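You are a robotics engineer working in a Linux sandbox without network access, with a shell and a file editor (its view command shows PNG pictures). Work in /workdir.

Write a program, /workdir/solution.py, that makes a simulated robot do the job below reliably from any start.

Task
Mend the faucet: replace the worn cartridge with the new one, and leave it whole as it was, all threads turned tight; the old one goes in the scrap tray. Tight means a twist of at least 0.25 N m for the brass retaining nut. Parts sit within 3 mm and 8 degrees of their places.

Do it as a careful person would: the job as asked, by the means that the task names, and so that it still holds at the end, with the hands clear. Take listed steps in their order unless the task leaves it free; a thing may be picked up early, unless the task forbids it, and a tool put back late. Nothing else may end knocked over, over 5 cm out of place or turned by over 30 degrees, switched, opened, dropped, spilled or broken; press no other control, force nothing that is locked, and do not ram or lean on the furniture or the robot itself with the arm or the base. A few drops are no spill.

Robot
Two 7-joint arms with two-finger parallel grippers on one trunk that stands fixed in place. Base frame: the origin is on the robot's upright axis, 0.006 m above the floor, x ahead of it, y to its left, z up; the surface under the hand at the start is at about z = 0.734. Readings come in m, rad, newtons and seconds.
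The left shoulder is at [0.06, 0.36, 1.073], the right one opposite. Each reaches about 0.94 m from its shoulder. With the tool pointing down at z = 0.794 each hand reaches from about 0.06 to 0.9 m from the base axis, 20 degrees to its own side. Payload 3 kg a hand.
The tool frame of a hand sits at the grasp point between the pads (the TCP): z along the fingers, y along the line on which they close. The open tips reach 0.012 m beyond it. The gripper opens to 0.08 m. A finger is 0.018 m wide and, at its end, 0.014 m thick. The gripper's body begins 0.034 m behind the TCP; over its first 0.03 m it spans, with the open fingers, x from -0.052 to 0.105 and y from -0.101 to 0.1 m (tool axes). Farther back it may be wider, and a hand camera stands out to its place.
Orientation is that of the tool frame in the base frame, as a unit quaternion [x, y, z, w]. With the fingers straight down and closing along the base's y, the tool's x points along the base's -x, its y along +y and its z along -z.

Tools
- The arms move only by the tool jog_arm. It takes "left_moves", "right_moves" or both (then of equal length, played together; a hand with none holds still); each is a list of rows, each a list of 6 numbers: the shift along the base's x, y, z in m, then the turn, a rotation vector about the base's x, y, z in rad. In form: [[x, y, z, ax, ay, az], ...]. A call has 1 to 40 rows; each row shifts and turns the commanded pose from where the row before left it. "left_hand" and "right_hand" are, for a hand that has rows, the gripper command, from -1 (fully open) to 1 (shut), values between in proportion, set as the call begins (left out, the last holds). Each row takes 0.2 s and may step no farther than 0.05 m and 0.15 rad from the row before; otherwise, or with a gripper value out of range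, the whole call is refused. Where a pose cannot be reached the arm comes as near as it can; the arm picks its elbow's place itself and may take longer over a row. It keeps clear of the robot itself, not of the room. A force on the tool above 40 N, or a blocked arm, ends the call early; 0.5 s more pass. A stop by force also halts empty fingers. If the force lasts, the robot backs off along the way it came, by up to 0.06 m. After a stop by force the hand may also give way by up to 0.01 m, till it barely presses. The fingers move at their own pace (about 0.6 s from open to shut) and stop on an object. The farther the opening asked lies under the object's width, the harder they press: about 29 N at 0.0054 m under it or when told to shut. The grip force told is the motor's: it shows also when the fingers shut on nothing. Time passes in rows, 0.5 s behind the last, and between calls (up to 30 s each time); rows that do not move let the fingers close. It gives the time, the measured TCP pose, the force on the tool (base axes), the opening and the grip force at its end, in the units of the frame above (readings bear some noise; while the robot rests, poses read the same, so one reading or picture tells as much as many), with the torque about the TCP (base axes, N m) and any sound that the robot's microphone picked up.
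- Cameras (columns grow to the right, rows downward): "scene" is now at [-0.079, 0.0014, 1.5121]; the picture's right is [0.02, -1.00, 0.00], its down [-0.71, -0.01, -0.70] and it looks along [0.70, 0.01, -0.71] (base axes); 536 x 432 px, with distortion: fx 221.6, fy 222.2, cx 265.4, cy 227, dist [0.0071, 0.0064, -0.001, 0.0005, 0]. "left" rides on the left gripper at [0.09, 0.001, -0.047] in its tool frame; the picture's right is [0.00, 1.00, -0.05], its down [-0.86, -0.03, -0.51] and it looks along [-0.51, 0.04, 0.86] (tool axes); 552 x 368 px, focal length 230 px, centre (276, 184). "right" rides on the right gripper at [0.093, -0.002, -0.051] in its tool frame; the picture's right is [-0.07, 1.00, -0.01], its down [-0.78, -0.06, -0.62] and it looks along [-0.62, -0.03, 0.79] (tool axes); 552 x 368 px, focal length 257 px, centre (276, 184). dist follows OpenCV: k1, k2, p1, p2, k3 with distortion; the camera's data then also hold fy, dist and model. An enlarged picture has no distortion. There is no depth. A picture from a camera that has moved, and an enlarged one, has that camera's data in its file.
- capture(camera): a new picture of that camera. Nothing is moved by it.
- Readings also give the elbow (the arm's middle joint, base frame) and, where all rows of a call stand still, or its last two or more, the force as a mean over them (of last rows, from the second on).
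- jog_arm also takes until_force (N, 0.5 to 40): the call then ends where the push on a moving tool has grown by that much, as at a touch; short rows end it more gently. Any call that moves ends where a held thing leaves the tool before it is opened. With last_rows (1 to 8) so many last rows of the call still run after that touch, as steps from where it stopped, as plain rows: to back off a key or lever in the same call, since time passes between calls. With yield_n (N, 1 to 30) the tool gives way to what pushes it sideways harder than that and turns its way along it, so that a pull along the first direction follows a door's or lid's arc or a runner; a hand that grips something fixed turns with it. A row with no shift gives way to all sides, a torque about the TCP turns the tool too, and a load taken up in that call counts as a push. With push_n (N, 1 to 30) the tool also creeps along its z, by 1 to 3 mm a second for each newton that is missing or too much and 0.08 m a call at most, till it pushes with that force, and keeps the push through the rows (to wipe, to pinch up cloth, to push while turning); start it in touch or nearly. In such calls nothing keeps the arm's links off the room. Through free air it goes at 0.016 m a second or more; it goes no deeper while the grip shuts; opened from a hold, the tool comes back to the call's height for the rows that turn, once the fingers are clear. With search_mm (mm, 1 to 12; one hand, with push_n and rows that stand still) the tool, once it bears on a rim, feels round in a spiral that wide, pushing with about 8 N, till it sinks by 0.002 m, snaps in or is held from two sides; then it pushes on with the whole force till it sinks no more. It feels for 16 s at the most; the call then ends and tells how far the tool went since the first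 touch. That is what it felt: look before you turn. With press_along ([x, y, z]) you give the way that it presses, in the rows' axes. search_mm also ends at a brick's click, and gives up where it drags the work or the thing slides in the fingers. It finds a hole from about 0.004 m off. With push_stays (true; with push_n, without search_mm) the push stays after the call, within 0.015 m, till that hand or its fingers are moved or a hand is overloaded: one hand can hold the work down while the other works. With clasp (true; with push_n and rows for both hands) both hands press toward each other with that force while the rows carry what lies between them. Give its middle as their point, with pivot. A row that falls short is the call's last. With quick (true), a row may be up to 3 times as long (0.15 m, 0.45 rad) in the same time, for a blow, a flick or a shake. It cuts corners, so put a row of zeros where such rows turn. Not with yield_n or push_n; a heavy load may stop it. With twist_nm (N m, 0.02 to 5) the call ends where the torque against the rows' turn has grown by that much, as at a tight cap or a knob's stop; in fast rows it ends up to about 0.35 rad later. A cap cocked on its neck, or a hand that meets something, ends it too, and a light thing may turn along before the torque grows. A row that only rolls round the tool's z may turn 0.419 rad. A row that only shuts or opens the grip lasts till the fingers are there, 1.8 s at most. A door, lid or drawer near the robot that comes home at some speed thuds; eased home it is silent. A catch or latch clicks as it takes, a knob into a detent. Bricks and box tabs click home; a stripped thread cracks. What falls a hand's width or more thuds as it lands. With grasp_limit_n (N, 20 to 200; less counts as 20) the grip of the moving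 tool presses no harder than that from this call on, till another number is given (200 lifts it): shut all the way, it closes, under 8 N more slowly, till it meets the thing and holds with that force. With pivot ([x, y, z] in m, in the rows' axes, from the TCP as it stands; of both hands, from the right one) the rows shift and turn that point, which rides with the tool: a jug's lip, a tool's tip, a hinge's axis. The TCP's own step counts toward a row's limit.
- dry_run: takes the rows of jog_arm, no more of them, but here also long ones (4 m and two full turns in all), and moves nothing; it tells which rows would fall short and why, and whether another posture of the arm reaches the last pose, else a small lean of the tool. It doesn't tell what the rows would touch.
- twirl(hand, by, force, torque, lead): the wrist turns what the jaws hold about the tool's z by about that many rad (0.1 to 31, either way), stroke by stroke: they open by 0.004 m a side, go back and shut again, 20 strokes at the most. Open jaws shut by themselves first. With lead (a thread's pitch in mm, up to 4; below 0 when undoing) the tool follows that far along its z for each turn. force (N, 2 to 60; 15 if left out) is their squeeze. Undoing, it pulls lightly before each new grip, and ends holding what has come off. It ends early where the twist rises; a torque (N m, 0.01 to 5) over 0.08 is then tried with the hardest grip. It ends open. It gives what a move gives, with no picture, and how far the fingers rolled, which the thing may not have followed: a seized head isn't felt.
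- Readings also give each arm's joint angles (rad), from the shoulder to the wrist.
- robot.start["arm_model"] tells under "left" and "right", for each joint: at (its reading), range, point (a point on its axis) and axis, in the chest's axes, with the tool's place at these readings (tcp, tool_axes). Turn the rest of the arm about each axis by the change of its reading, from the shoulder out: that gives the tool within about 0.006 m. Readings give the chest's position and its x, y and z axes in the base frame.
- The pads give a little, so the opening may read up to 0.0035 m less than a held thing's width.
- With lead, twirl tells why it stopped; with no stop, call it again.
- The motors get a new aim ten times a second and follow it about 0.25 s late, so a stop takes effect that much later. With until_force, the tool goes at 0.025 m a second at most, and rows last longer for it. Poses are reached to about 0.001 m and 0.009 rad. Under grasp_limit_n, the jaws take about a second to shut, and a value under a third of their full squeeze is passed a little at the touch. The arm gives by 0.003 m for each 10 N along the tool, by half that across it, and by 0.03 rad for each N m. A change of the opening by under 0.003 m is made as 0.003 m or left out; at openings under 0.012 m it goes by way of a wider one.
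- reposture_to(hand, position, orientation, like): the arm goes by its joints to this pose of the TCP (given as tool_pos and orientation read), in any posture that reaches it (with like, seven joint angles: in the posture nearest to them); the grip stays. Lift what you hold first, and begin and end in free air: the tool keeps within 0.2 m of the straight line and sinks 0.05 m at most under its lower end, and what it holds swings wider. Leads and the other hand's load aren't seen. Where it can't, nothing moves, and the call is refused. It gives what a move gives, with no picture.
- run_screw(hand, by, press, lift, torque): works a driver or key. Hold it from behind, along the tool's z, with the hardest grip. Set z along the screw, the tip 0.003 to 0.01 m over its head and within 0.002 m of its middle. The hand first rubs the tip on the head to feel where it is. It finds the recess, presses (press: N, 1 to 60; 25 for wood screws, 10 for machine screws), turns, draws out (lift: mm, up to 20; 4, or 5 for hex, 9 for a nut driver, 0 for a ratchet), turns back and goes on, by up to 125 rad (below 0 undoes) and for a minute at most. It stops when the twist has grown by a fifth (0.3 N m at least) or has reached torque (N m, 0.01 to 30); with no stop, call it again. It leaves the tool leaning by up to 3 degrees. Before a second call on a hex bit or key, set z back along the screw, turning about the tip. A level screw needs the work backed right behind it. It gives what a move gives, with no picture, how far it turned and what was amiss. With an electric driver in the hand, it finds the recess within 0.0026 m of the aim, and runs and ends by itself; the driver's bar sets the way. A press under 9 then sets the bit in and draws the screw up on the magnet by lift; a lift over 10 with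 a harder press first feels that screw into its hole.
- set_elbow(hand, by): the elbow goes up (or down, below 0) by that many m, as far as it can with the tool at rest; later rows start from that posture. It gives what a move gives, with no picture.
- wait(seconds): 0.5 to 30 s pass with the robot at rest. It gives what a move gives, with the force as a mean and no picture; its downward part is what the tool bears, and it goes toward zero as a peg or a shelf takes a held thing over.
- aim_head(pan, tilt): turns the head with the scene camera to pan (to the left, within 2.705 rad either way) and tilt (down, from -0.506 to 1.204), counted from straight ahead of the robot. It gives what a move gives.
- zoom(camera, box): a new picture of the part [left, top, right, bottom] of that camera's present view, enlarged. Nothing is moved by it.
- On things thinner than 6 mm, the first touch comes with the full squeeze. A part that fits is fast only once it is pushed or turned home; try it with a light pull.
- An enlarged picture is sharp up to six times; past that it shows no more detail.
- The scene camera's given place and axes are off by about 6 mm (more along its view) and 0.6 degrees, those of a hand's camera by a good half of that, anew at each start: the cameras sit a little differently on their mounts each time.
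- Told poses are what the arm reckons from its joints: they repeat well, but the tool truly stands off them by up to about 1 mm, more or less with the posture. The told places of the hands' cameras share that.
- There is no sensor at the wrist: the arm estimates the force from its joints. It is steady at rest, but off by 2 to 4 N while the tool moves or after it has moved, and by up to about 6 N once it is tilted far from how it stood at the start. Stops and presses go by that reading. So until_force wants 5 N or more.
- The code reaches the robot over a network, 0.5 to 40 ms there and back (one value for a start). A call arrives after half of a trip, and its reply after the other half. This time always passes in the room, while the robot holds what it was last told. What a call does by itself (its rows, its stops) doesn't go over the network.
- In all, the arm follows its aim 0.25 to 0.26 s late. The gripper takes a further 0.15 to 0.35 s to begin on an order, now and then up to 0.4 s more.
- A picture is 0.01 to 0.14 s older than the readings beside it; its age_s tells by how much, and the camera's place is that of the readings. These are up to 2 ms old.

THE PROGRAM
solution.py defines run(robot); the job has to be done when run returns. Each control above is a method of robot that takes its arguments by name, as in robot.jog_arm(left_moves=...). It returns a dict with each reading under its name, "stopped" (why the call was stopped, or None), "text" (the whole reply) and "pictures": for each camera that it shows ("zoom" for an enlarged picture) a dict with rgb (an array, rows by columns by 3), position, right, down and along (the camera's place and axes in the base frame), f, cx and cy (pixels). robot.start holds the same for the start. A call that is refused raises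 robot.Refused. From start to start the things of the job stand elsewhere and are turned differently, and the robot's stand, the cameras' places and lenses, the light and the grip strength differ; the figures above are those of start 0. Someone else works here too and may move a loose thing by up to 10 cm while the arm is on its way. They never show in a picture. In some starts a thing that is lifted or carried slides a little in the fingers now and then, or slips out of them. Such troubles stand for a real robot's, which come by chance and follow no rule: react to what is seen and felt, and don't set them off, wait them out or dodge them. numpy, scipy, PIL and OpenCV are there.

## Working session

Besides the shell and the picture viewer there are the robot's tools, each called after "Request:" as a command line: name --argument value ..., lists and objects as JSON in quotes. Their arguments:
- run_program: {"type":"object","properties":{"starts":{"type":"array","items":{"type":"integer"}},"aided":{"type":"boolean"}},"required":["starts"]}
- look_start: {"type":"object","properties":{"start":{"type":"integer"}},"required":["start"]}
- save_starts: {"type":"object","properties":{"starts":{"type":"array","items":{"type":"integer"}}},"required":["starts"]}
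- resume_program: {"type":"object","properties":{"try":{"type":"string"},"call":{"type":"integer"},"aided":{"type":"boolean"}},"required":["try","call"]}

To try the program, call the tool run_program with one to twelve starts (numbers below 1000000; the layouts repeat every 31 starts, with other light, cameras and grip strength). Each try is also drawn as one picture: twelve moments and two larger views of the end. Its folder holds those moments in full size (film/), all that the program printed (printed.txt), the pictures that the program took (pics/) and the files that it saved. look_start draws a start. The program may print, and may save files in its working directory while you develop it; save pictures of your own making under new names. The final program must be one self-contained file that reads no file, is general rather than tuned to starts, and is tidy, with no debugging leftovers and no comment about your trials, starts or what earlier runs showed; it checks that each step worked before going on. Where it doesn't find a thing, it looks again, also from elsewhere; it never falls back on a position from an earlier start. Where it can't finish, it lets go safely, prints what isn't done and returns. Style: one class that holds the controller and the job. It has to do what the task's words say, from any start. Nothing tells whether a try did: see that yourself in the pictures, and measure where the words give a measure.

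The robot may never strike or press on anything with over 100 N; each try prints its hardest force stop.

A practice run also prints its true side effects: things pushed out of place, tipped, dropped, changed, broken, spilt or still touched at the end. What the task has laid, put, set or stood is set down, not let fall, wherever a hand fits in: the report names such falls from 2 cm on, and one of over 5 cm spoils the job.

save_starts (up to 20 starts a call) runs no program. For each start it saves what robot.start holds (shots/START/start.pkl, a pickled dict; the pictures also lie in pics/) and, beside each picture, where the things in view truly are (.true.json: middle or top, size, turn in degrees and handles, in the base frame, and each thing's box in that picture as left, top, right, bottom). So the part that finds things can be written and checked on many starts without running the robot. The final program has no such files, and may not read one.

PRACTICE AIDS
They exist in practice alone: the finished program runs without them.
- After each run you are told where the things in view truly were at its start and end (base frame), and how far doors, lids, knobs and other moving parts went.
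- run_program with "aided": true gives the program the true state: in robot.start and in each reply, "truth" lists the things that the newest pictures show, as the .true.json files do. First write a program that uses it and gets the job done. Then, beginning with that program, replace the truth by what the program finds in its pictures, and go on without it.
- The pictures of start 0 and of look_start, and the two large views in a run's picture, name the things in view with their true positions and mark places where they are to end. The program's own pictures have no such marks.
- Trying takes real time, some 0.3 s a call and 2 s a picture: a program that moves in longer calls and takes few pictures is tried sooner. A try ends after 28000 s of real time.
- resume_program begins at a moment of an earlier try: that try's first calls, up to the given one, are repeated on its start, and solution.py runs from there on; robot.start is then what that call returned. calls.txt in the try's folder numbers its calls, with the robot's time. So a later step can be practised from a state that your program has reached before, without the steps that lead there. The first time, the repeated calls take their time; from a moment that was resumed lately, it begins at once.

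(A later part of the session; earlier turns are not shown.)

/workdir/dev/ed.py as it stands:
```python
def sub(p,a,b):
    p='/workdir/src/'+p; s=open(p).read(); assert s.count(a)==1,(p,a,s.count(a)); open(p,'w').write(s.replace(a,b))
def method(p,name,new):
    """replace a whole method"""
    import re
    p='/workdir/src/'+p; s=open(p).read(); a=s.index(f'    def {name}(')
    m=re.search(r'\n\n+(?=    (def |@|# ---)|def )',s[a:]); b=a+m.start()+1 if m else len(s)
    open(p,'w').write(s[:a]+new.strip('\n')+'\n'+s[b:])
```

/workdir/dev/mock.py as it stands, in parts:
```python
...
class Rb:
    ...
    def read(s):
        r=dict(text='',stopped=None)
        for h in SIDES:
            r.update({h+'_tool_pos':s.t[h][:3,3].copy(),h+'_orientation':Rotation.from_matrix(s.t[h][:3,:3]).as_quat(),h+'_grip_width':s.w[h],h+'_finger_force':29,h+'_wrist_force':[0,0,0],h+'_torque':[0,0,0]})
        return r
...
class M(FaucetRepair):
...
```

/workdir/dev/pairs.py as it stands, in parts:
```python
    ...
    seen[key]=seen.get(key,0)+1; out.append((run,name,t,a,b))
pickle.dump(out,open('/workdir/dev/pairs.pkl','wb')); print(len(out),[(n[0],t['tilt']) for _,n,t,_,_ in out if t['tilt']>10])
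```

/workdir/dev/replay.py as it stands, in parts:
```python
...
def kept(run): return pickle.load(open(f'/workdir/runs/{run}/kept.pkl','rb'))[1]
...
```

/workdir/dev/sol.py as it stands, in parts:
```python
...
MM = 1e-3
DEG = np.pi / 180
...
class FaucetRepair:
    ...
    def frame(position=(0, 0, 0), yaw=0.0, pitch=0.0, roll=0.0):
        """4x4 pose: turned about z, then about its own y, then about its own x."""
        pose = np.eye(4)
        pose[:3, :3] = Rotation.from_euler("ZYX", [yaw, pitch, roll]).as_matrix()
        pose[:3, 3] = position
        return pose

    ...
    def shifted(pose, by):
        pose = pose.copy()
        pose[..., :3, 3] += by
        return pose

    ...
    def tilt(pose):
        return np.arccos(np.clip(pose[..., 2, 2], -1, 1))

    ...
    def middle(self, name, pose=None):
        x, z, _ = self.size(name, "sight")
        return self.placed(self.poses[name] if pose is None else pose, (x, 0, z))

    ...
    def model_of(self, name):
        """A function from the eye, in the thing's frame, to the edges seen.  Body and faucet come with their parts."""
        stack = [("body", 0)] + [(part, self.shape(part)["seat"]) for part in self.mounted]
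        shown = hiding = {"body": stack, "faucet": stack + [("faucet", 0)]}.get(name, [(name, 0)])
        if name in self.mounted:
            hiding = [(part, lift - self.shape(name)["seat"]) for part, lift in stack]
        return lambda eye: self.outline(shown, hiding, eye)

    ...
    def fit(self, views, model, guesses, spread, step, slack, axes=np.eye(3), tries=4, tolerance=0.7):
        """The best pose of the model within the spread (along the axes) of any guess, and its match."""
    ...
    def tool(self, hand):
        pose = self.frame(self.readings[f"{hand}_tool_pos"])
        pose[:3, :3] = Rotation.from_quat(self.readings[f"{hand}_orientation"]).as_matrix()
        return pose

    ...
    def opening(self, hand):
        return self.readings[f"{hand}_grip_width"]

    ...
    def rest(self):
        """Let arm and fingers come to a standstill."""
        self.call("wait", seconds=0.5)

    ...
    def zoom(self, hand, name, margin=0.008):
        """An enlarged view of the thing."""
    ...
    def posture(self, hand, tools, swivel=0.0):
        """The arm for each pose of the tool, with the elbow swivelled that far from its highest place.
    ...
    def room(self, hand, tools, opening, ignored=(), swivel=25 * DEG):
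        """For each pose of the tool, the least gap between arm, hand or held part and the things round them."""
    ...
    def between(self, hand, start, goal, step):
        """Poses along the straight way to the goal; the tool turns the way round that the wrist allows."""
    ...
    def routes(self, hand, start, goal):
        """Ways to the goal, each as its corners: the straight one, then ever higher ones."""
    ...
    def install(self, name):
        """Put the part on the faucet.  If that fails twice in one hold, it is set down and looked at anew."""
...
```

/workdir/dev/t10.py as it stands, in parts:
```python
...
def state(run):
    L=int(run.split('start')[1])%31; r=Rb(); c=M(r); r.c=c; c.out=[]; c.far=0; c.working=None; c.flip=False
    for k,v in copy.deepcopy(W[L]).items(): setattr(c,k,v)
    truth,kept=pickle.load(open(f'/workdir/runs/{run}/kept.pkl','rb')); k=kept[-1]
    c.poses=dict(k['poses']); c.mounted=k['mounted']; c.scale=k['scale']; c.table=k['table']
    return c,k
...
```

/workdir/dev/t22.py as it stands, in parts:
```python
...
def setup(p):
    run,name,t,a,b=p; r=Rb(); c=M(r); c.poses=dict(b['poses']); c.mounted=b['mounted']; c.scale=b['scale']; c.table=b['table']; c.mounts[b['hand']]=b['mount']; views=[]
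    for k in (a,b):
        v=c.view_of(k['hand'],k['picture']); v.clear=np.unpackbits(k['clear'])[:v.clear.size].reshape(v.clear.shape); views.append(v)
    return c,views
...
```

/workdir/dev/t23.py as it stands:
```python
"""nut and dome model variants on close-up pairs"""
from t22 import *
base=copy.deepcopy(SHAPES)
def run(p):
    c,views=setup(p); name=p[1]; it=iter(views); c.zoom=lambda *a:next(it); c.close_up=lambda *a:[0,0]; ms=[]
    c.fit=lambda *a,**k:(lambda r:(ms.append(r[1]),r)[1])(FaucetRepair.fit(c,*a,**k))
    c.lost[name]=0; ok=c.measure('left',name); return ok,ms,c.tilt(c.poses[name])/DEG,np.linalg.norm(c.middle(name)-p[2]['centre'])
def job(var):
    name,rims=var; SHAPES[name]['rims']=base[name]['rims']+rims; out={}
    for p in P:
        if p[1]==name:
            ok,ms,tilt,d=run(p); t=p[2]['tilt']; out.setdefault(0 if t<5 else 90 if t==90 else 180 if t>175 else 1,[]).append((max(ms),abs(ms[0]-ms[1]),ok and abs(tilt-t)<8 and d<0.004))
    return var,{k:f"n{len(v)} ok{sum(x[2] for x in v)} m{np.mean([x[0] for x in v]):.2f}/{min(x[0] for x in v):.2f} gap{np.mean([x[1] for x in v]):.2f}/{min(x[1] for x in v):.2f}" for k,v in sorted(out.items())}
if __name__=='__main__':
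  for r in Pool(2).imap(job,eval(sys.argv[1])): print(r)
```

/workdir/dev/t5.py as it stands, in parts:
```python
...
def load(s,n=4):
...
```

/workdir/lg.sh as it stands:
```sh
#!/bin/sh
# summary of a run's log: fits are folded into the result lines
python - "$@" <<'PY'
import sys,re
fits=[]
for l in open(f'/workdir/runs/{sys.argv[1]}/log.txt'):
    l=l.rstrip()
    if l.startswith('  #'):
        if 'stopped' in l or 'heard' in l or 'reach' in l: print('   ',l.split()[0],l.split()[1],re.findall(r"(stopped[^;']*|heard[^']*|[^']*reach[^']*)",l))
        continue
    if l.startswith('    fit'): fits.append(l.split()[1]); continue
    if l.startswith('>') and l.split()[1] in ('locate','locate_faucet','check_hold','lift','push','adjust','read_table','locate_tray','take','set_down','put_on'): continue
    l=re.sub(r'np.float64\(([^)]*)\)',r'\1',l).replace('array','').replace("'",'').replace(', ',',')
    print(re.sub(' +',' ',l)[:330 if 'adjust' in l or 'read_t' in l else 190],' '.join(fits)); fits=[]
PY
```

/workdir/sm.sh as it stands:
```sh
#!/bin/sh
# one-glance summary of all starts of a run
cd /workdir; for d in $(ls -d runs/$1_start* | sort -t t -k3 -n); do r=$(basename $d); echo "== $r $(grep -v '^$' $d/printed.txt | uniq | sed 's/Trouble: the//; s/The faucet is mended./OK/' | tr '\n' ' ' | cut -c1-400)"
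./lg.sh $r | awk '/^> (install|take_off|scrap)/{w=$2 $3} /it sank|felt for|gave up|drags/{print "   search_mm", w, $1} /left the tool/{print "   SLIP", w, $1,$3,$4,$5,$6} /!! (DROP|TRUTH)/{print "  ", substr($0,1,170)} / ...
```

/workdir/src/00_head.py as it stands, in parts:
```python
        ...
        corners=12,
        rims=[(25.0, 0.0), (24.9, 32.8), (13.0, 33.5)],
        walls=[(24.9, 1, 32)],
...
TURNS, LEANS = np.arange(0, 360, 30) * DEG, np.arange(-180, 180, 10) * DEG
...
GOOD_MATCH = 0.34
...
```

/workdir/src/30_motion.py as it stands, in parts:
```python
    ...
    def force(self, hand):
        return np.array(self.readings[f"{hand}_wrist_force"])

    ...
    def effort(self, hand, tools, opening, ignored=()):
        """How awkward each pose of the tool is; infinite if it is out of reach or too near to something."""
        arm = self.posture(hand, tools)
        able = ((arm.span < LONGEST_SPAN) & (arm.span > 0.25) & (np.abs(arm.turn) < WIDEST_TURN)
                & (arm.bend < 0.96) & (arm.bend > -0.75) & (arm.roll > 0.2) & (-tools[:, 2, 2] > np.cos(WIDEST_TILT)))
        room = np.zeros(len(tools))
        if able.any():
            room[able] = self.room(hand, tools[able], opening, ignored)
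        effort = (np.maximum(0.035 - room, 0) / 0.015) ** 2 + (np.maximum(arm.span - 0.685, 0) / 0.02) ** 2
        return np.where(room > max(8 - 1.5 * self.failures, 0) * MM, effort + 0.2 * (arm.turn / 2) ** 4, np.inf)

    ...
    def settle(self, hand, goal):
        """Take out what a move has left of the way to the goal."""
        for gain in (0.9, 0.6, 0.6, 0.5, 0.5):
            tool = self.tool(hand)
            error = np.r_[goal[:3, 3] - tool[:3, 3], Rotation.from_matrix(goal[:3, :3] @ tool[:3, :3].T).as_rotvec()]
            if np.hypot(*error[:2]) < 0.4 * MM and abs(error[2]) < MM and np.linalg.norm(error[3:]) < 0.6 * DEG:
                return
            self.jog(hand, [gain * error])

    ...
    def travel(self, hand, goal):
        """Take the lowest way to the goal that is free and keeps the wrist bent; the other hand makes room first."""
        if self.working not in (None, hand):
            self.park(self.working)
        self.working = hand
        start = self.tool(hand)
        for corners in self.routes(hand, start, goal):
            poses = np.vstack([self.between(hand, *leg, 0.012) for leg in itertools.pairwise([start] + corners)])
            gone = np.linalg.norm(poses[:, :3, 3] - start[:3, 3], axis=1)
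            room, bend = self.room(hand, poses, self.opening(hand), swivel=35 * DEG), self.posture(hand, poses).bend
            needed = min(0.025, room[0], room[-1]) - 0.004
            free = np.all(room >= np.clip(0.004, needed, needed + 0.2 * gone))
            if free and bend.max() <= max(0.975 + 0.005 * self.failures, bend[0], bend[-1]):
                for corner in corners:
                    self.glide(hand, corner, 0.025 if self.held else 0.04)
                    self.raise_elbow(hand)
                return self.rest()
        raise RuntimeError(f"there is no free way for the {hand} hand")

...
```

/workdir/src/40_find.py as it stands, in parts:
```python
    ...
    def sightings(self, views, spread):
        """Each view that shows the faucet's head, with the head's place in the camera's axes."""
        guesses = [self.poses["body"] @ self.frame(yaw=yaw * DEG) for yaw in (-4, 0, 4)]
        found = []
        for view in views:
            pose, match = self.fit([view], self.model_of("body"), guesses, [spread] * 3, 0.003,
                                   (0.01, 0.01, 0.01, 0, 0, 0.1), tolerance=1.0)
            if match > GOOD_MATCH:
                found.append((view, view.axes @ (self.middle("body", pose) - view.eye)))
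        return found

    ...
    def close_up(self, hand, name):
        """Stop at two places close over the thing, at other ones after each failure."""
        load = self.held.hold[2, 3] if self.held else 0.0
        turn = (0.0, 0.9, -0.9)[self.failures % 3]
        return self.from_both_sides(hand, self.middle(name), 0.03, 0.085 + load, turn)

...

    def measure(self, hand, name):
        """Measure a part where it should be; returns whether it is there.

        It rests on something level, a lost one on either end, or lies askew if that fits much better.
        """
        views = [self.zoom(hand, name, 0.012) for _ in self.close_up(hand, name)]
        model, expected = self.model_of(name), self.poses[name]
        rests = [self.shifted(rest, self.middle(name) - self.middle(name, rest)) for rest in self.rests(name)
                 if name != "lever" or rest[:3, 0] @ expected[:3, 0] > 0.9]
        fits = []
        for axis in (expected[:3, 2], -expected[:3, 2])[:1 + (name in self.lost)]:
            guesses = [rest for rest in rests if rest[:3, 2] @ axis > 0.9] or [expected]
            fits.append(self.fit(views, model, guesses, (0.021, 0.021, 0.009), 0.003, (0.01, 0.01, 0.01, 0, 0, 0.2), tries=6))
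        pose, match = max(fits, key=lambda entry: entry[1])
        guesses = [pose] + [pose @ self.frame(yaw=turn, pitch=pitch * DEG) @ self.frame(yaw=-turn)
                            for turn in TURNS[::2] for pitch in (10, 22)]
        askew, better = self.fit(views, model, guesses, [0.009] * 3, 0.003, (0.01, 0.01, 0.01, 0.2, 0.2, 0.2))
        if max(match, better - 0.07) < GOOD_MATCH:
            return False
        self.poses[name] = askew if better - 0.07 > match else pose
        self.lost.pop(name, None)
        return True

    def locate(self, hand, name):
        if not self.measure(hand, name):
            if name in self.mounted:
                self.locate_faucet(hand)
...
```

```bash
cd /workdir && cat > dev/t25.py <<'EOF'
from t10 import *
c,k=state('029_start136'); name='nut'; c.failures=5; c.robot.t['left']=k['tool'].copy(); c.robot.w['left']=k['opening']; c.readings.update(c.robot.read()); c.working='left'
ot=M.travel
def travel(s,h,g):
    try: return ot(s,h,g)
    except RuntimeError:
        e=np.array([s.tool(h),g]); a=s.posture(h,e); print(h,e[:,:3,3].round(2).tolist(),e[:,:3,2].round(2).tolist(),'bend',a.bend,'roll',a.roll,'turn',a.turn)
        for r in list(s.routes(h,*e))[::6]:
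            P=np.vstack([s.between(h,*l,0.012) for l in itertools.pairwise([e[0]]+r)]); room=s.room(h,P,s.opening(h),swivel=35*DEG); i=room.argmin()
            print(len(r),round(r[0][2,3],2),(room[[0,-1,i]]*1e3).round(),i,len(P),(s.room(h,P,s.opening(h),['leaflet'],swivel=35*DEG).min()*1e3).round(),s.posture(h,P).bend.max().round(3))
        raise
M.travel=travel
try: c.install(name); print(c.out)
except RuntimeError as e: print(e)
EOF
OMP_NUM_THREADS=1 python dev/t25.py; cat /tmp/bash_jobs.1000/62f71150791a/stdout
```

```text
left [[0.82, 0.24, 0.85], [0.75, 0.27, 0.83]] [[0.0, -0.0, -1.0], [0.38, 0.66, -0.64]] bend [0.5094 0.6072] roll [1.     0.2656] turn [-0.8515 -0.1827]
1 0.83 [ 55. -10. -10.] 8 10 39.0 0.708
3 0.89 [ 55. -10. -10.] 21 22 42.0 0.641
3 0.93 [ 55. -10. -10.] 27 28 42.0 0.627
3 1.01 [ 55. -10. -10.] 41 42 42.0 0.607
3 1.05 [ 55. -10. -10.] 47 48 42.0 0.607
3 1.13 [ 55. -10. -10.] 61 62 42.0 0.607
3 1.17 [ 55. -10. -10.] 67 68 42.0 0.607
there is no free way for the left hand
1519 solution.py
(('nut', []), {0: 'n14 ok14 m0.76/0.70 gap0.02/0.00', 1: 'n5 ok4 m0.65/0.54 gap0.02/0.00', 90: 'n16 ok16 m0.60/0.45 gap0.06/0.00', 180: 'n10 ok10 m0.77/0.71 gap0.15/0.14'})
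(('nut', [(22.5, 0)]), {0: 'n14 ok14 m0.76/0.70 gap0.26/0.25', 1: 'n5 ok3 m0.54/0.30 gap0.02/0.00', 90: 'n16 ok15 m0.56/0.41 gap0.08/0.01', 180: 'n10 ok10 m0.70/0.66 gap0.07/0.05'})
```

```bash
cd /workdir && cat > /tmp/e7.py <<'EOF'
import sys; sys.path.insert(0,'/workdir/dev')
from ed import *
sub('30_motion.py','''            gone = np.linalg.norm(poses[:, :3, 3] - start[:3, 3], axis=1)
''','''            from_ends = np.linalg.norm(poses[:, None, :3, 3] - poses[[0, -1], :3, 3], axis=2).min(1)
''')
sub('30_motion.py','needed + 0.2 * gone))','needed + 0.2 * from_ends))')
sub('30_motion.py','room > max(8 - 1.5 * self.failures, 0) * MM','room > (8 - 2 * self.failures) * MM')
sub('30_motion.py','        room = np.zeros(len(tools))\n','        room = np.full(len(tools), -1.0)\n')
sub('30_motion.py','''            if np.hypot(*error[:2]) < 0.4 * MM and abs(error[2]) < MM and np.linalg.norm(error[3:]) < 0.6 * DEG:
''','''            there = np.hypot(*error[:2]) < 0.4 * MM and abs(error[2]) < MM and np.linalg.norm(error[3:]) < 0.6 * DEG
            if there or self.force(hand)[2] > 9:
''')
sub('30_motion.py','''Take out what a move has left of the way to the goal.''','''Take out what a move has left of the way to the goal, unless the tool bears on something.''')
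EOF
python /tmp/e7.py; ps aux | grep t23 | head -5; cat /tmp/bash_jobs.1000/62f71150791a/stderr
```

```text
agent     9138  0.0  0.0   4320  2664 ?        S    23:15   0:00 grep t23
```

```bash
cd /workdir && kill -- -$(cat /tmp/bash_jobs.1000/62f71150791a/pid); sleep 1; grep -n "from_ends\|8 - 2 \*\|there or" src/30_motion.py; sed -i 's/^def run(p):/def run(p):\n    import gc; gc.collect()/' dev/t23.py && time OMP_NUM_THREADS=1 timeout 550 python dev/t23.py "[('nut',[(22.5,0),(24.9,28.7)]),('nut',[(22.2,0),(24.9,29.3)]),('nut',[(22.8,0),(24.9,28.1)]),('nut',[(23.1,0),(24.9,28.7)]),('dome',[]),('dome',[(26,0)])]"
```

```text
179:        return np.where(room > (8 - 2 * self.failures) * MM, effort + 0.2 * (arm.turn / 2) ** 4, np.inf)
224:            if there or self.force(hand)[2] > 9:
287:            from_ends = np.linalg.norm(poses[:, None, :3, 3] - poses[[0, -1], :3, 3], axis=2).min(1)
290:            free = np.all(room >= np.clip(0.004, needed, needed + 0.2 * from_ends))
(('nut', [(22.5, 0), (24.9, 28.7)]), {0: 'n14 ok14 m0.73/0.66 gap0.26/0.24', 1: 'n5 ok4 m0.58/0.40 gap0.03/0.00', 90: 'n16 ok16 m0.53/0.42 gap0.12/0.06', 180: 'n10 ok10 m0.67/0.63 gap0.10/0.08'})
(('nut', [(22.2, 0), (24.9, 29.3)]), {0: 'n14 ok14 m0.72/0.66 gap0.25/0.23', 1: 'n5 ok5 m0.60/0.45 gap0.03/0.00', 90: 'n16 ok16 m0.55/0.42 gap0.13/0.08', 180: 'n10 ok10 m0.72/0.69 gap0.15/0.14'})
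(('nut', [(22.8, 0), (24.9, 28.1)]), {0: 'n14 ok14 m0.73/0.66 gap0.27/0.24', 1: 'n5 ok5 m0.57/0.44 gap0.02/0.00', 90: 'n16 ok15 m0.50/0.40 gap0.09/0.04', 180: 'n10 ok9 m0.60/0.56 gap0.04/0.03'})
(('nut', [(23.1, 0), (24.9, 28.7)]), {0: 'n14 ok14 m0.73/0.66 gap0.26/0.23', 1: 'n5 ok5 m0.57/0.45 gap0.02/0.00', 90: 'n16 ok16 m0.53/0.41 gap0.12/0.03', 180: 'n10 ok4 m0.56/0.51 gap0.01/0.00'})
(('dome', []), {0: 'n8 ok8 m0.74/0.71 gap0.29/0.26', 1: 'n10 ok4 m0.55/0.27 gap0.11/0.00', 90: 'n14 ok14 m0.65/0.60 gap0.26/0.15', 180: 'n6 ok6 m0.78/0.72 gap0.37/0.28'})
(('dome', [(26, 0)]), {0: 'n8 ok8 m0.74/0.71 gap0.41/0.38', 1: 'n10 ok4 m0.47/0.31 gap0.07/0.00', 90: 'n14 ok14 m0.65/0.57 gap0.27/0.16', 180: 'n6 ok6 m0.62/0.59 gap0.20/0.16'})
real	2m50.473s
user	5m26.287s
sys	0m4.755s
```

```bash
cd /workdir && cat > /tmp/e8.py <<'EOF'
import sys; sys.path.insert(0,'/workdir/dev')
from ed import *
sub('00_head.py','rims=[(25.0, 0.0), (24.9, 32.8), (13.0, 33.5)],','rims=[(22.2, 0.0), (25.0, 0.0), (24.9, 29.3), (24.9, 32.8), (13.0, 33.5)],')
method('40_find.py','measure','''
    def measure(self, hand, name):
        """Measure a part where it should be; returns whether it is there.

        It rests on something level or, if that fits much better, lies askew.  A lost part may have turned end for end,
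        and has to match well unless it is the stained one.
        """
        views = [self.zoom(hand, name, 0.012) for _ in self.close_up(hand, name)]
        model, expected, lost = self.model_of(name), self.poses[name], name in self.lost
        rests = [self.shifted(rest, self.middle(name) - self.middle(name, rest)) for rest in self.rests(name)
                 if name != "lever" or rest[:3, 0] @ expected[:3, 0] > 0.9]
        tilts = [np.eye(4)] + [self.frame(yaw=turn, pitch=pitch * DEG) @ self.frame(yaw=-turn)
                               for turn in TURNS[::2 - lost] for pitch in (10, 22, 34)[:2 + lost]]
        fits = []
        for axis in (expected[:3, 2], -expected[:3, 2])[:1 + lost]:
            guesses = [rest for rest in rests if rest[:3, 2] @ axis > 0.9] or [expected]
            level, match = self.fit(views, model, guesses, (0.021, 0.021, 0.009), 0.003, SHIFTS + (0, 0, 0.2), tries=6)
            askew, better = self.fit(views, model, level @ tilts, [0.009 * (1 + lost)] * 3, 0.003, SHIFTS + (0.2, 0.2, 0.2))
            fits += [(level, match), (askew, better - 0.07)]
        pose, match = max(fits, key=lambda entry: entry[1])
        if match < GOOD_MATCH + 0.07 * (lost and name != "worn cartridge"):
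            return False
        self.poses[name] = pose
        self.lost.pop(name, None)
        return True
''')
s=open('/workdir/src/40_find.py').read().replace('SHIFTS + (','(0.01, 0.01, 0.01, ')
open('/workdir/src/40_find.py','w').write(s)
EOF
python /tmp/e8.py; cat > dev/t26.py <<'EOF'
from t23 import *
ims=[]
for p in P:
    t=p[2]['tilt']
    if 5<t<175 and t!=90:
        t0=time.process_time(); ok,ms,tilt,d=run(p); c,views=setup(p); print(p[0],p[1],t,ok,np.round(ms,2),round(tilt),round(d*1e3),'exp off',round(1e3*np.linalg.norm(c.middle(p[1])-p[2]['centre'])),round(c.tilt(c.poses[p[1]])/DEG),'cpu',round(time.process_time()-t0))
EOF
OMP_NUM_THREADS=1 python dev/t26.py
```

```text
027_start62 nut 19 True [0.25 0.72 0.2  0.26] 19 1 exp off 7 0 cpu 6
027_start62 nut 19 True [0.27 0.7  0.2  0.42] 19 1 exp off 1 19 cpu 6
027_start72 dome 158 True [0.17 0.61 0.15 0.31] 158 1 exp off 16 180 cpu 3
027_start72 dome 158 True [0.18 0.57 0.17 0.34] 158 1 exp off 16 180 cpu 3
027_start72 dome 158 True [0.19 0.67 0.19 0.41] 158 1 exp off 1 158 cpu 3
028_start94 nut 152 True [0.18 0.6  0.16 0.47] 152 1 exp off 9 180 cpu 6
028_start94 nut 152 True [0.57 0.62 0.57 0.62] 153 1 exp off 1 153 cpu 5
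028_start94 nut 152 True [0.51 0.53 0.51 0.53] 153 1 exp off 1 153 cpu 5
029_start128 dome 25 True [0.19 0.34 0.14 0.75] 25 1 exp off 9 180 cpu 4
029_start128 dome 25 True [0.28 0.43 0.18 0.74] 25 1 exp off 8 180 cpu 3
029_start128 dome 25 True [0.2  0.36 0.13 0.75] 25 1 exp off 10 180 cpu 3
029_start135 dome 163 True [0.25 0.74 0.19 0.29] 163 1 exp off 7 180 cpu 3
029_start135 dome 163 True [0.22 0.7  0.19 0.39] 163 1 exp off 1 163 cpu 4
029_start136 dome 141 True [0.75 0.77 0.37 0.41] 180 29 exp off 28 180 cpu 3
029_start136 dome 141 True [0.72 0.73 0.36 0.39] 180 28 exp off 29 180 cpu 3
```

```bash
cd /workdir && cat > /tmp/e9.py <<'EOF'
import sys; sys.path.insert(0,'/workdir/dev')
from ed import *
sub('40_find.py','''            askew, better = self.fit(views, model, level @ tilts, [0.009 * (1 + lost)] * 3, 0.003, (0.01, 0.01, 0.01, 0.2, 0.2, 0.2))
''','''            askew, better = self.fit(views, model, [expected, *level @ tilts], [0.009 * (1 + lost)] * 3, 0.003,
                                     (0.01, 0.01, 0.01, 0.2, 0.2, 0.2))
''')
sub('40_find.py','''0.003, (0.01, 0.01, 0.01, 0, 0, 0.2), tries=6)''','''0.003,
                                    (0.01, 0.01, 0.01, 0, 0, 0.2), tries=6)''')
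sub('40_find.py','GOOD_MATCH + 0.07 * (lost','GOOD_MATCH + 0.05 * (lost')
EOF
python /tmp/e9.py; time OMP_NUM_THREADS=1 python dev/mock.py 11,12,13,0,1,2,3,4 > /tmp/mock.txt; grep -c " OK " /tmp/mock.txt; grep -E "Trouble|LIMIT|Not done" /tmp/mock.txt | sed 's/->[-0-9.,]*/>/g' | cut -c1-260; ./mk.sh dev; cp -r src dev/src_032
```

```text
128
1/11 [90] new:l30 [180] nut:r30 > nut:r50 [90] dome:l20 > dome:l50 [180] lever:l20 > lever:l50 > Trouble: there is no free way for the left hand. > lever:l0 OK t410 cpu6 span0.709 far0.20
5/12 [90] new:l20 > new:l50 [180] nut:l60 > nut:l50 [90] dome:l18 > dome:l50 [180] Trouble: the hand has no room or no reach there. lever:l20 > lever:l50 > lever:l0 OK t428 cpu7 span0.709 far0.16
0/13 [90] new:r0 > new:r50 [180] nut:l30 > nut:l50 [90] dome:l42 [180] Trouble: the hand has no room or no reach there. lever:r20 > lever:l50 > lever:r0 OK t431 cpu7 span0.692 far0.17
1/13 [90] new:l0 > new:l50 [90] nut:r30 > nut:r50 [180] dome:l60 > dome:l50 [180] lever:l20 > lever:l50 > Trouble: there is no free way for the left hand. > lever:l0 OK t412 cpu7 span0.704 far0.20
5/13 [90] new:l0 > new:l50 [180] nut:l30 > nut:l50 [180] dome:l60 > dome:l50 [180] Trouble: the hand has no room or no reach there. lever:l0 > lever:l50 > lever:l0 OK t433 cpu7 span0.711 far0.16
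1504 solution.py
real	4m21.167s
user	8m29.374s
sys	0m4.049s
```

Request:
run_program --starts '[155,156,157,159,160,162,163,165,167,168,169,170]' --aided true

```text
start 155: the program ran to its end; ended at 754 s after 548 calls; force stops 0; side effects: none; picture: runs/032_start155/film.png
truly, at the start (base frame, m): kitchen faucet middle [0.631, 0.008, 0.794], turned -92.0 degrees; new cartridge middle [0.692, -0.226, 0.777], turned -162.0 degrees; dome cover middle [0.647, -0.014, 0.854], turned -92.0 degrees; faucet lever middle [0.629, 0.017, 0.895], turned -92.0 degrees; scrap tray top [0.623, 0.239, 0.738], turned -80.0 degrees; scrap tray middle [0.623, 0.239, 0.752], turned -80.0 degrees
truly, at the end (base frame, m): kitchen faucet middle [0.631, 0.008, 0.794], turned -92.0 degrees; new cartridge middle [0.648, -0.014, 0.861], turned -159.0 degrees; brass retaining nut middle [0.648, -0.014, 0.852], turned -39.0 degrees; dome cover middle [0.648, -0.014, 0.854], turned -150.0 degrees; faucet lever middle [0.629, 0.017, 0.895], turned -93.0 degrees; worn cartridge middle [0.623, 0.239, 0.777], turned -82.0 degrees; scrap tray top [0.623, 0.239, 0.738], turned -80.0 degrees; red bumper box middle [0.512, -0.374, 0.746], turned -72.0 degrees

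start 156: the program ran to its end; ended at 863 s after 597 calls; force stops 0; side effects: none; picture: runs/032_start156/film.png
truly, at the start (base frame, m): kitchen faucet middle [0.681, -0.136, 0.798], turned 69.0 degrees; new cartridge middle [0.797, 0.096, 0.782], turned -90.0 degrees; dome cover middle [0.673, -0.112, 0.854], turned 69.0 degrees; faucet lever middle [0.68, -0.144, 0.892], turned 69.0 degrees; scrap tray top [0.683, -0.355, 0.746], turned 86.0 degrees; scrap tray middle [0.683, -0.355, 0.759], turned 86.0 degrees; faucet leaflet middle [0.461, -0.099, 0.875], turned 73.0 degrees
truly, at the end (base frame, m): kitchen faucet middle [0.681, -0.135, 0.798], turned 69.0 degrees; new cartridge middle [0.673, -0.111, 0.861], turned -108.0 degrees; dome cover middle [0.673, -0.111, 0.854], turned 85.0 degrees; faucet lever middle [0.68, -0.143, 0.892], turned 69.0 degrees; worn cartridge middle [0.682, -0.355, 0.782], turned 67.0 degrees; scrap tray top [0.683, -0.355, 0.746], turned 86.0 degrees

start 157: the program ran to its end; ended at 790 s after 560 calls; force stops 0; side effects: none; picture: runs/032_start157/film.png
truly, at the start (base frame, m): kitchen faucet middle [0.696, -0.032, 0.807], turned -96.0 degrees; new cartridge middle [0.577, -0.27, 0.79], turned 48.0 degrees; dome cover middle [0.711, -0.055, 0.867], turned -96.0 degrees; faucet lever middle [0.694, -0.023, 0.908], turned -96.0 degrees; scrap tray top [0.749, 0.193, 0.752], turned -97.0 degrees; scrap tray middle [0.749, 0.193, 0.764], turned -97.0 degrees; white parts tray middle [0.58, -0.252, 0.757], turned -128.0 degrees
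truly, at the end (base frame, m): kitchen faucet middle [0.696, -0.032, 0.807], turned -96.0 degrees; brass retaining nut middle [0.711, -0.055, 0.865], turned 50.0 degrees; dome cover middle [0.711, -0.055, 0.867], turned -99.0 degrees; faucet lever middle [0.694, -0.023, 0.908], turned -95.0 degrees; worn cartridge middle [0.748, 0.193, 0.79], turned -74.0 degrees; scrap tray top [0.749, 0.193, 0.752], turned -97.0 degrees

start 159: the program ran to its end; ended at 999 s after 664 calls; force stops 0; side effects: none; picture: runs/032_start159/film.png
truly, at the start (base frame, m): kitchen faucet middle [0.571, 0.029, 0.804], turned -104.0 degrees; new cartridge middle [0.594, -0.246, 0.788], turned -55.0 degrees; dome cover middle [0.582, 0.005, 0.862], turned -104.0 degrees; faucet lever middle [0.57, 0.037, 0.901], turned -104.0 degrees; scrap tray top [0.602, 0.269, 0.751], turned -56.0 degrees; white parts tray middle [0.575, -0.229, 0.756], turned -66.0 degrees; red bumper box middle [0.409, -0.329, 0.759], turned -80.0 degrees; scrap tray middle [0.602, 0.269, 0.765], turned -56.0 degrees
truly, at the end (base frame, m): kitchen faucet middle [0.571, 0.028, 0.804], turned -104.0 degrees; new cartridge middle [0.583, 0.004, 0.868], turned -28.0 degrees; brass retaining nut middle [0.583, 0.004, 0.859], turned 145.0 degrees; dome cover middle [0.583, 0.004, 0.862], turned -112.0 degrees; faucet lever middle [0.571, 0.037, 0.901], turned -103.0 degrees; worn cartridge middle [0.605, 0.264, 0.788], turned -98.0 degrees; scrap tray top [0.602, 0.269, 0.751], turned -56.0 degrees

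start 160: the program ran to its end; ended at 839 s after 567 calls; force stops 0; side effects: none; picture: runs/032_start160/film.png
truly, at the start (base frame, m): kitchen faucet middle [0.754, 0.106, 0.8], turned 119.0 degrees; new cartridge middle [0.726, 0.337, 0.784], turned 129.0 degrees; dome cover middle [0.73, 0.116, 0.856], turned 119.0 degrees; faucet lever middle [0.76, 0.101, 0.893], turned 119.0 degrees; scrap tray top [0.804, -0.113, 0.749], turned 84.0 degrees; faucet leaflet middle [0.479, 0.108, 0.877], turned 85.0 degrees; scrap tray middle [0.804, -0.113, 0.763], turned 84.0 degrees; white parts tray middle [0.75, 0.351, 0.753], turned 123.0 degrees
truly, at the end (base frame, m): kitchen faucet middle [0.752, 0.107, 0.8], turned 120.0 degrees; new cartridge middle [0.729, 0.116, 0.862], turned 136.0 degrees; dome cover middle [0.729, 0.116, 0.856], turned 124.0 degrees; faucet lever middle [0.758, 0.101, 0.893], turned 119.0 degrees; worn cartridge middle [0.803, -0.113, 0.785], turned 144.0 degrees; scrap tray top [0.804, -0.113, 0.749], turned 84.0 degrees

start 162: the program ran to its end; ended at 792 s after 570 calls; force stops 0; side effects: none; picture: runs/032_start162/film.png
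truly, at the start (base frame, m): kitchen faucet middle [0.775, 0.021, 0.804], turned 95.0 degrees; new cartridge middle [0.839, 0.237, 0.788], turned 115.0 degrees; dome cover middle [0.757, 0.04, 0.86], turned 95.0 degrees; faucet lever middle [0.778, 0.013, 0.898], turned 95.0 degrees; scrap tray top [0.842, -0.259, 0.752], turned 102.0 degrees; faucet leaflet middle [0.516, 0.015, 0.881], turned 96.0 degrees; scrap tray middle [0.842, -0.259, 0.765], turned 102.0 degrees; white parts tray middle [0.826, 0.26, 0.757], turned 74.0 degrees
truly, at the end (base frame, m): kitchen faucet middle [0.774, 0.021, 0.804], turned 95.0 degrees; new cartridge middle [0.757, 0.039, 0.867], turned 122.0 degrees; dome cover middle [0.757, 0.04, 0.86], turned 75.0 degrees; faucet lever middle [0.778, 0.013, 0.898], turned 95.0 degrees; worn cartridge middle [0.84, -0.26, 0.788], turned 76.0 degrees; scrap tray top [0.842, -0.259, 0.752], turned 102.0 degrees

start 163: the program ran to its end; ended at 2271 s after 962 calls; force stops 0; side effects: none; picture: runs/032_start163/film.png
truly, at the start (base frame, m): kitchen faucet middle [0.661, -0.077, 0.789], turned -100.0 degrees; new cartridge middle [0.581, -0.273, 0.773], turned -45.0 degrees; dome cover middle [0.674, -0.1, 0.848], turned -100.0 degrees; faucet lever middle [0.66, -0.068, 0.887], turned -100.0 degrees; scrap tray top [0.592, 0.22, 0.736], turned -84.0 degrees; scrap tray middle [0.592, 0.22, 0.748], turned -84.0 degrees; white parts tray middle [0.593, -0.273, 0.74], turned -88.0 degrees; red bumper box middle [0.403, -0.419, 0.744], turned -81.0 degrees
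truly, at the end (base frame, m): kitchen faucet middle [0.662, -0.077, 0.789], turned -100.0 degrees; new cartridge middle [0.675, -0.1, 0.855], turned -47.0 degrees; dome cover middle [0.675, -0.1, 0.848], turned -106.0 degrees; faucet lever middle [0.577, -0.038, 0.744], turned -116.0 degrees; worn cartridge middle [0.591, 0.219, 0.773], turned -124.0 degrees; scrap tray top [0.592, 0.22, 0.736], turned -84.0 degrees; red bumper box middle [0.403, -0.419, 0.744], turned -81.0 degrees

start 165: the program ran to its end; ended at 789 s after 563 calls; force stops 0; side effects: none; picture: runs/032_start165/film.png
truly, at the start (base frame, m): kitchen faucet middle [0.79, 0.05, 0.798], turned 81.0 degrees; new cartridge middle [0.84, 0.319, 0.782], turned 164.0 degrees; dome cover middle [0.777, 0.073, 0.858], turned 81.0 degrees; faucet lever middle [0.792, 0.041, 0.898], turned 81.0 degrees; scrap tray top [0.894, -0.242, 0.744], turned 125.0 degrees; faucet leaflet middle [0.523, 0.021, 0.872], turned 88.0 degrees
truly, at the end (base frame, m): kitchen faucet middle [0.79, 0.049, 0.798], turned 81.0 degrees; new cartridge middle [0.777, 0.072, 0.865], turned 160.0 degrees; dome cover middle [0.776, 0.073, 0.858], turned 72.0 degrees; faucet lever middle [0.792, 0.041, 0.898], turned 82.0 degrees; worn cartridge middle [0.891, -0.244, 0.782], turned 58.0 degrees; scrap tray top [0.894, -0.242, 0.744], turned 125.0 degrees

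start 167: the program ran to its end; ended at 886 s after 598 calls; force stops 0; side effects: none; picture: runs/032_start167/film.png
truly, at the start (base frame, m): kitchen faucet middle [0.737, -0.18, 0.803], turned 57.0 degrees; new cartridge middle [0.781, 0.076, 0.787], turned -17.0 degrees; dome cover middle [0.734, -0.154, 0.862], turned 57.0 degrees; faucet lever middle [0.734, -0.188, 0.901], turned 57.0 degrees; scrap tray top [0.697, -0.407, 0.75], turned 92.0 degrees; faucet leaflet middle [0.452, -0.125, 0.878], turned 70.0 degrees; white parts tray middle [0.781, 0.087, 0.755], turned 87.0 degrees
truly, at the end (base frame, m): kitchen faucet middle [0.736, -0.18, 0.803], turned 57.0 degrees; new cartridge middle [0.734, -0.154, 0.869], turned 14.0 degrees; brass retaining nut middle [0.733, -0.153, 0.859], turned 137.0 degrees; dome cover middle [0.733, -0.153, 0.862], turned 60.0 degrees; faucet lever middle [0.734, -0.188, 0.901], turned 57.0 degrees; worn cartridge middle [0.697, -0.404, 0.787], turned 57.0 degrees; scrap tray top [0.697, -0.407, 0.75], turned 92.0 degrees

start 168: the program ran to its end; ended at 810 s after 584 calls; force stops 0; side effects: none; picture: runs/032_start168/film.png
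truly, at the start (base frame, m): kitchen faucet middle [0.729, 0.0, 0.808], turned 111.0 degrees; new cartridge middle [0.746, 0.3, 0.791], turned 4.0 degrees; dome cover middle [0.705, 0.013, 0.869], turned 111.0 degrees; faucet lever middle [0.735, -0.007, 0.91], turned 111.0 degrees; scrap tray top [0.792, -0.213, 0.753], turned 93.0 degrees; faucet leaflet middle [0.448, 0.009, 0.882], turned 80.0 degrees
truly, at the end (base frame, m): kitchen faucet middle [0.729, 0.0, 0.808], turned 111.0 degrees; new cartridge middle [0.706, 0.013, 0.876], turned -1.0 degrees; dome cover middle [0.705, 0.013, 0.869], turned 107.0 degrees; faucet lever middle [0.735, -0.007, 0.91], turned 113.0 degrees; worn cartridge middle [0.79, -0.212, 0.792], turned 81.0 degrees; scrap tray top [0.792, -0.213, 0.753], turned 93.0 degrees

start 169: the program ran to its end; ended at 760 s after 529 calls; force stops 0; side effects: none; picture: runs/032_start169/film.png
truly, at the start (base frame, m): kitchen faucet middle [0.553, -0.021, 0.799], turned -59.0 degrees; new cartridge middle [0.701, -0.202, 0.783], turned 27.0 degrees; dome cover middle [0.578, -0.029, 0.858], turned -59.0 degrees; faucet lever middle [0.547, -0.015, 0.898], turned -59.0 degrees; scrap tray top [0.622, 0.245, 0.746], turned -75.0 degrees; scrap tray middle [0.622, 0.245, 0.759], turned -75.0 degrees; red bumper box middle [0.541, -0.424, 0.754], turned -62.0 degrees; white parts tray middle [0.699, -0.179, 0.751], turned -98.0 degrees
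truly, at the end (base frame, m): kitchen faucet middle [0.554, -0.02, 0.799], turned -59.0 degrees; new cartridge middle [0.579, -0.029, 0.865], turned 33.0 degrees; brass retaining nut middle [0.579, -0.029, 0.856], turned 100.0 degrees; dome cover middle [0.579, -0.029, 0.858], turned -84.0 degrees; faucet lever middle [0.548, -0.014, 0.898], turned -59.0 degrees; worn cartridge middle [0.623, 0.246, 0.783], turned -12.0 degrees; scrap tray top [0.622, 0.245, 0.746], turned -75.0 degrees; red bumper box middle [0.541, -0.424, 0.754], turned -62.0 degrees

start 170: the program ran to its end; ended at 815 s after 572 calls; force stops 0; side effects: none; picture: runs/032_start170/film.png
truly, at the start (base frame, m): kitchen faucet middle [0.754, 0.172, 0.787], turned 120.0 degrees; new cartridge middle [0.773, 0.39, 0.771], turned 3.0 degrees; dome cover middle [0.73, 0.182, 0.845], turned 120.0 degrees; faucet lever middle [0.76, 0.167, 0.883], turned 120.0 degrees; scrap tray top [0.882, -0.109, 0.735], turned 89.0 degrees; faucet leaflet middle [0.503, 0.101, 0.864], turned 97.0 degrees
truly, at the end (base frame, m): kitchen faucet middle [0.753, 0.172, 0.787], turned 120.0 degrees; new cartridge middle [0.729, 0.181, 0.851], turned -22.0 degrees; dome cover middle [0.729, 0.182, 0.845], turned 124.0 degrees; faucet lever middle [0.759, 0.166, 0.883], turned 120.0 degrees; worn cartridge middle [0.861, -0.148, 0.772], turned 120.0 degrees; scrap tray top [0.882, -0.109, 0.735], turned 89.0 degrees
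```

```bash
cd /workdir && ./sm.sh 032 | cut -c1-250; ./lg.sh 032_start163 | grep -A22 "^> install \[lever\]" | head -40 | cut -c1-200
```

```text
== 032_start155  hand has no room or no reach there. OK 
== 032_start156 OK 
== 032_start157 OK 
== 032_start159  nut slipped out of the fingers.  new cartridge slipped out of the fingers.  left hand fell short of its goal. OK 
   SLIP take_off[nut] #189 ['heard: thud', 'stopped in
   take_off[nut]     #189 317.4 ['heard: thud', 'stopped in row 6 (left hand): the held thing left the tool']
   < search (nut,[764.9,108.1,778.7] ypr [-167.2,0.0,-180.0],([0.765,0.108,0.763],179.0,180,[0.747,0.779])) cpu 13.9 0.65 0.12 0.68 0.69 0.54 0.69
   SLIP install[new #286 ['stopped in row 4
   < search (new cartridge,[578.8,-217.0,768.1] ypr [-152.5,90.0,0.0],([0.594,-0.246,0.788],-55.0,0,[0.751,0.825])) cpu 13.0 0.53 0.59 0.65 0.3 0.65
   < search (new cartridge,[485.8,391.3,764.2] ypr [59.4,90.0,0.0],([0.594,-0.246,0.788],-55.0,0,[0.751,0.825])) cpu 10.8 0.58 0.6 0.6 0.36 0.61
== 032_start160 OK 
== 032_start162 OK 
== 032_start163  lever slipped out of the fingers.  lever was not found. Not done: fit the lever. 
   SLIP install[lever] #489 ['stopped in row 3
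   < search (lever,[468.6,-43.6,758.2] ypr [11.1,0.0,180.0],([0.503,-0.036,0.745],-133.0,179,[0.731,0.758])) cpu 30.6 0.65 0.71 0.71 0.35 0.71
   SLIP install[lever] #543 ['stopped in row 20
== 032_start165 OK 
== 032_start167  fingers did not close on the nut.  nut is not where it should be. OK 
   < search (nut,[616.5,-527.0,746.5] ypr [1.9,0.0,0.0],([0.616,-0.528,0.762],-44.0,0,[0.746,0.779])) cpu 9.1 0.64 0.7 0.7 0.45 0.7
== 032_start168 OK 
   search_mm install[nut] #351
== 032_start169 OK 
== 032_start170 OK 
   search_mm install[nut] #349
> install [lever] 669.2 
< locate (lever,[492.7,-83.3,731.7] ypr [60.3,0.0,0.0],over seat,-143.0,182.8,([0.511,-0.054,0.745],-155.0,0,[0.732,0.758])) cpu 1.2 0.65 0.65
< lift (lever,[-0.2,0.3,-16.1] ypr [0.0,-0.1,0.5],0.0338) cpu 0.0 
    #489 686.2 ['stopped in row 3 (right hand): the held thing left the tool']
!! Trouble: the lever slipped out of the fingers. 
> recover [] 686.2 
> install [lever] 688.2 
> search [lever] 688.2 
< search (lever,[468.6,-43.6,758.2] ypr [11.1,0.0,180.0],([0.503,-0.036,0.745],-133.0,179,[0.731,0.758])) cpu 30.6 0.65 0.71 0.71 0.35 0.71
< locate (lever,[469.2,-43.8,758.4] ypr [12.6,0.0,180.0],over seat,-116.3,212.9,([0.503,-0.036,0.745],-133.0,179,[0.731,0.758])) cpu 0.9 0.63 0.63
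< lift (lever,[-2.8,0.3,7.3] ypr [179.9,20.1,179.8],0.0342) cpu 0.0 
> set_aside [] 758.7 
< push (True,([ 0.38, 0.54,-2.9 ]),([-3.2, 0.9, 6.3]),[],-116.4,25.6) cpu 0.0 
< locate (lever,[492.1,-83.6,758.1] ypr [59.3,0.0,180.0],over seat,-116.6,183.3,([0.509,-0.053,0.745],-86.0,179,[0.731,0.758])) cpu 0.8 0.74 0.74
< lift (lever,[-5.7,-0.2,5.2] ypr [-179.3,49.9,-179.3],0.0338) cpu 0.0 
> set_aside [] 791.2 
    #543 796.6 ['stopped in row 20 (left hand): the held thing left the tool']
!! Trouble: the lever slipped out of the fingers. 
> recover [] 796.6 
> install [lever] 798.5 
> search [lever] 798.5 
!! Trouble: the lever was not found. 0.33 0.19 0.25 0.19 0.21 0.31 0.14 0.16 0.19 0.14 0.18 0.2 0.28 0.18 0.21 0.17 0.22 0.26 0.17 0.17 0.24 0.17 0.24
> recover [] 1026.3 
> install [lever] 1034.7 
> search [lever] 1034.7 
!! Trouble: the lever was not found. 0.27 0.16 0.23 0.21 0.26 0.24 0.16 0.27 0.26 0.19 0.25 0.25 0.12 0.19 0.18 0.2 0.3 0.17 0.18 0.17 0.18 0.27 0.19 0.1 0.15 0.11 0.35
> recover [] 1272.9 
> install [lever] 1281.5 
> search [lever] 1281.5 
!! Trouble: the lever was not found. 0.25 0.2 0.24 0.16 0.22 0.42 0.14 0.22 0.29 0.22 0.27 0.26 0.07 0.1 0.07 0.1 0.38 0.33 0.37 0.2 0.35 0.34 0.17 0.12 0.15 0.11 0.15
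> recover [] 1516.2 
> install [lever] 1523.4 
> search [lever] 1523.4 
!! Trouble: the lever was not found. 0.33 0.23 0.26 0.19 0.22 0.34 0.14 0.17 0.16 0.15 0.18 0.21 0.22 0.22 0.12 0.27 0.27 0.17 0.23 0.15 0.19 0.26 0.16 0.18 0.23 0.2 0.24
> recover [] 1752.5 
> install [lever] 1760.5 
> search [lever] 1760.5 
!! Trouble: the lever was not found. 0.26 0.19 0.28 0.23 0.3 0.24 0.18 0.26 0.26 0.19 0.2 0.24 0.06 0.12 0.08 0.11 0.3 0.17 0.17 0.14 0.2 0.26 0.19 0.12 0.15 0.11 0.24
> recover [] 2001.0 
> install [lever] 2009.4 
```

```bash
cd /workdir && ./lg.sh 032_start155 | grep -B6 -A6 "no room" | cut -c1-200; ./lg.sh 032_start159 | grep -B9 -A9 "fell short" | cut -c1-260; grep -c "^  #" runs/032_start163/log.txt; python - <<'EOF'
import pickle
t,k=pickle.load(open('/workdir/runs/032_start163/kept.pkl','rb')); print({a:t['faucet lever'][a] for a in('centre','yaw','tilt')})
EOF
```

```text
> unscrew [] 198.7 
< locate (nut,[647.2,-14.1,834.3] ypr [13.4,0.0,0.0],over seat,-0.3,0.2,([0.647,-0.014,0.852],-92.0,0,[0.835,0.869])) cpu 0.9 0.71 0.72
< push (True,([-0.21, 0. ,-7.1 ]),([-5.6,-2.6,12.8]),[],None,None) cpu 0.0 
< lift (nut,[-0.0,0.3,-33.4] ypr [-179.6,0.0,0.0],0.0478) cpu 0.0 
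> set_aside [] 300.4 
< check_hold (nut,[-0.0,-0.2,-32.7] ypr [-179.6,0.0,0.0]) cpu 0.3 0.62 0.62
!! Trouble: the hand has no room or no reach there. 
> recover [] 306.8 
> take_off [nut] 309.1 
> set_aside [] 309.1 
< check_hold (nut,[-0.0,-0.0,-39.4] ypr [-179.6,0.0,0.0]) cpu 0.3 0.73 0.72
< push (True,([ 0.12, 0.18,-2.6 ]),([-1.3,-0.1, 5. ]),[],-100.8,-0.6) cpu 0.0 
> scrap [worn cartridge] 324.0 
< locate (new cartridge,[593.1,-245.9,750.7] ypr [0.0,0.0,0.0],over seat,-80.8,250.8,([0.594,-0.246,0.788],-55.0,0,[0.751,0.825])) cpu 0.6 0.7 0.71
< lift (new cartridge,[-0.1,-0.1,-65.1] ypr [-60.3,0.0,0.3],0.0099) cpu 0.0 
    #286 451.1 ['stopped in row 4 (right hand): the held thing left the tool']
!! Trouble: the new cartridge slipped out of the fingers. 
> recover [] 451.1 
> install [new cartridge] 453.0 
> search [new cartridge] 453.0 
< search (new cartridge,[578.8,-217.0,768.1] ypr [-152.5,90.0,0.0],([0.594,-0.246,0.788],-55.0,0,[0.751,0.825])) cpu 13.0 0.53 0.59 0.65 0.3 0.65
< locate (new cartridge,[579.2,-216.9,768.2] ypr [-151.6,90.0,0.0],over seat,-63.2,221.6,([0.594,-0.246,0.788],-55.0,0,[0.751,0.825])) cpu 0.9 0.58 0.63
!! Trouble: the left hand fell short of its goal. 
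> recover [] 501.9 
> install [new cartridge] 503.8 
> set_aside [] 503.8 
< push (True,([-0.92,-0.68,-2.4 ]),([0.9,0.6,9.2]),[],-68.3,16.0) cpu 0.0 
> search [new cartridge] 531.3 
< search (new cartridge,[485.8,391.3,764.2] ypr [59.4,90.0,0.0],([0.594,-0.246,0.788],-55.0,0,[0.751,0.825])) cpu 10.8 0.58 0.6 0.6 0.36 0.61
< locate (new cartridge,[486.0,391.5,764.3] ypr [59.5,90.0,0.0],over seat,-67.1,398.6,([0.594,-0.246,0.788],-55.0,0,[0.751,0.825])) cpu 1.0 0.58 0.58
< lift (new cartridge,[-42.5,-0.2,-49.6] ypr [-0.1,40.2,-0.2],0.0097) cpu 0.0 
< locate_faucet ([582.1,4.5,747.1] ypr [110.9,0.0,0.0],([0.571,0.028,0.804],-104.0,0,[0.747,0.86])) cpu 0.6 0.62 0.67
962
{'centre': [0.577, -0.038, 0.744], 'yaw': -116.0, 'tilt': 90}
```

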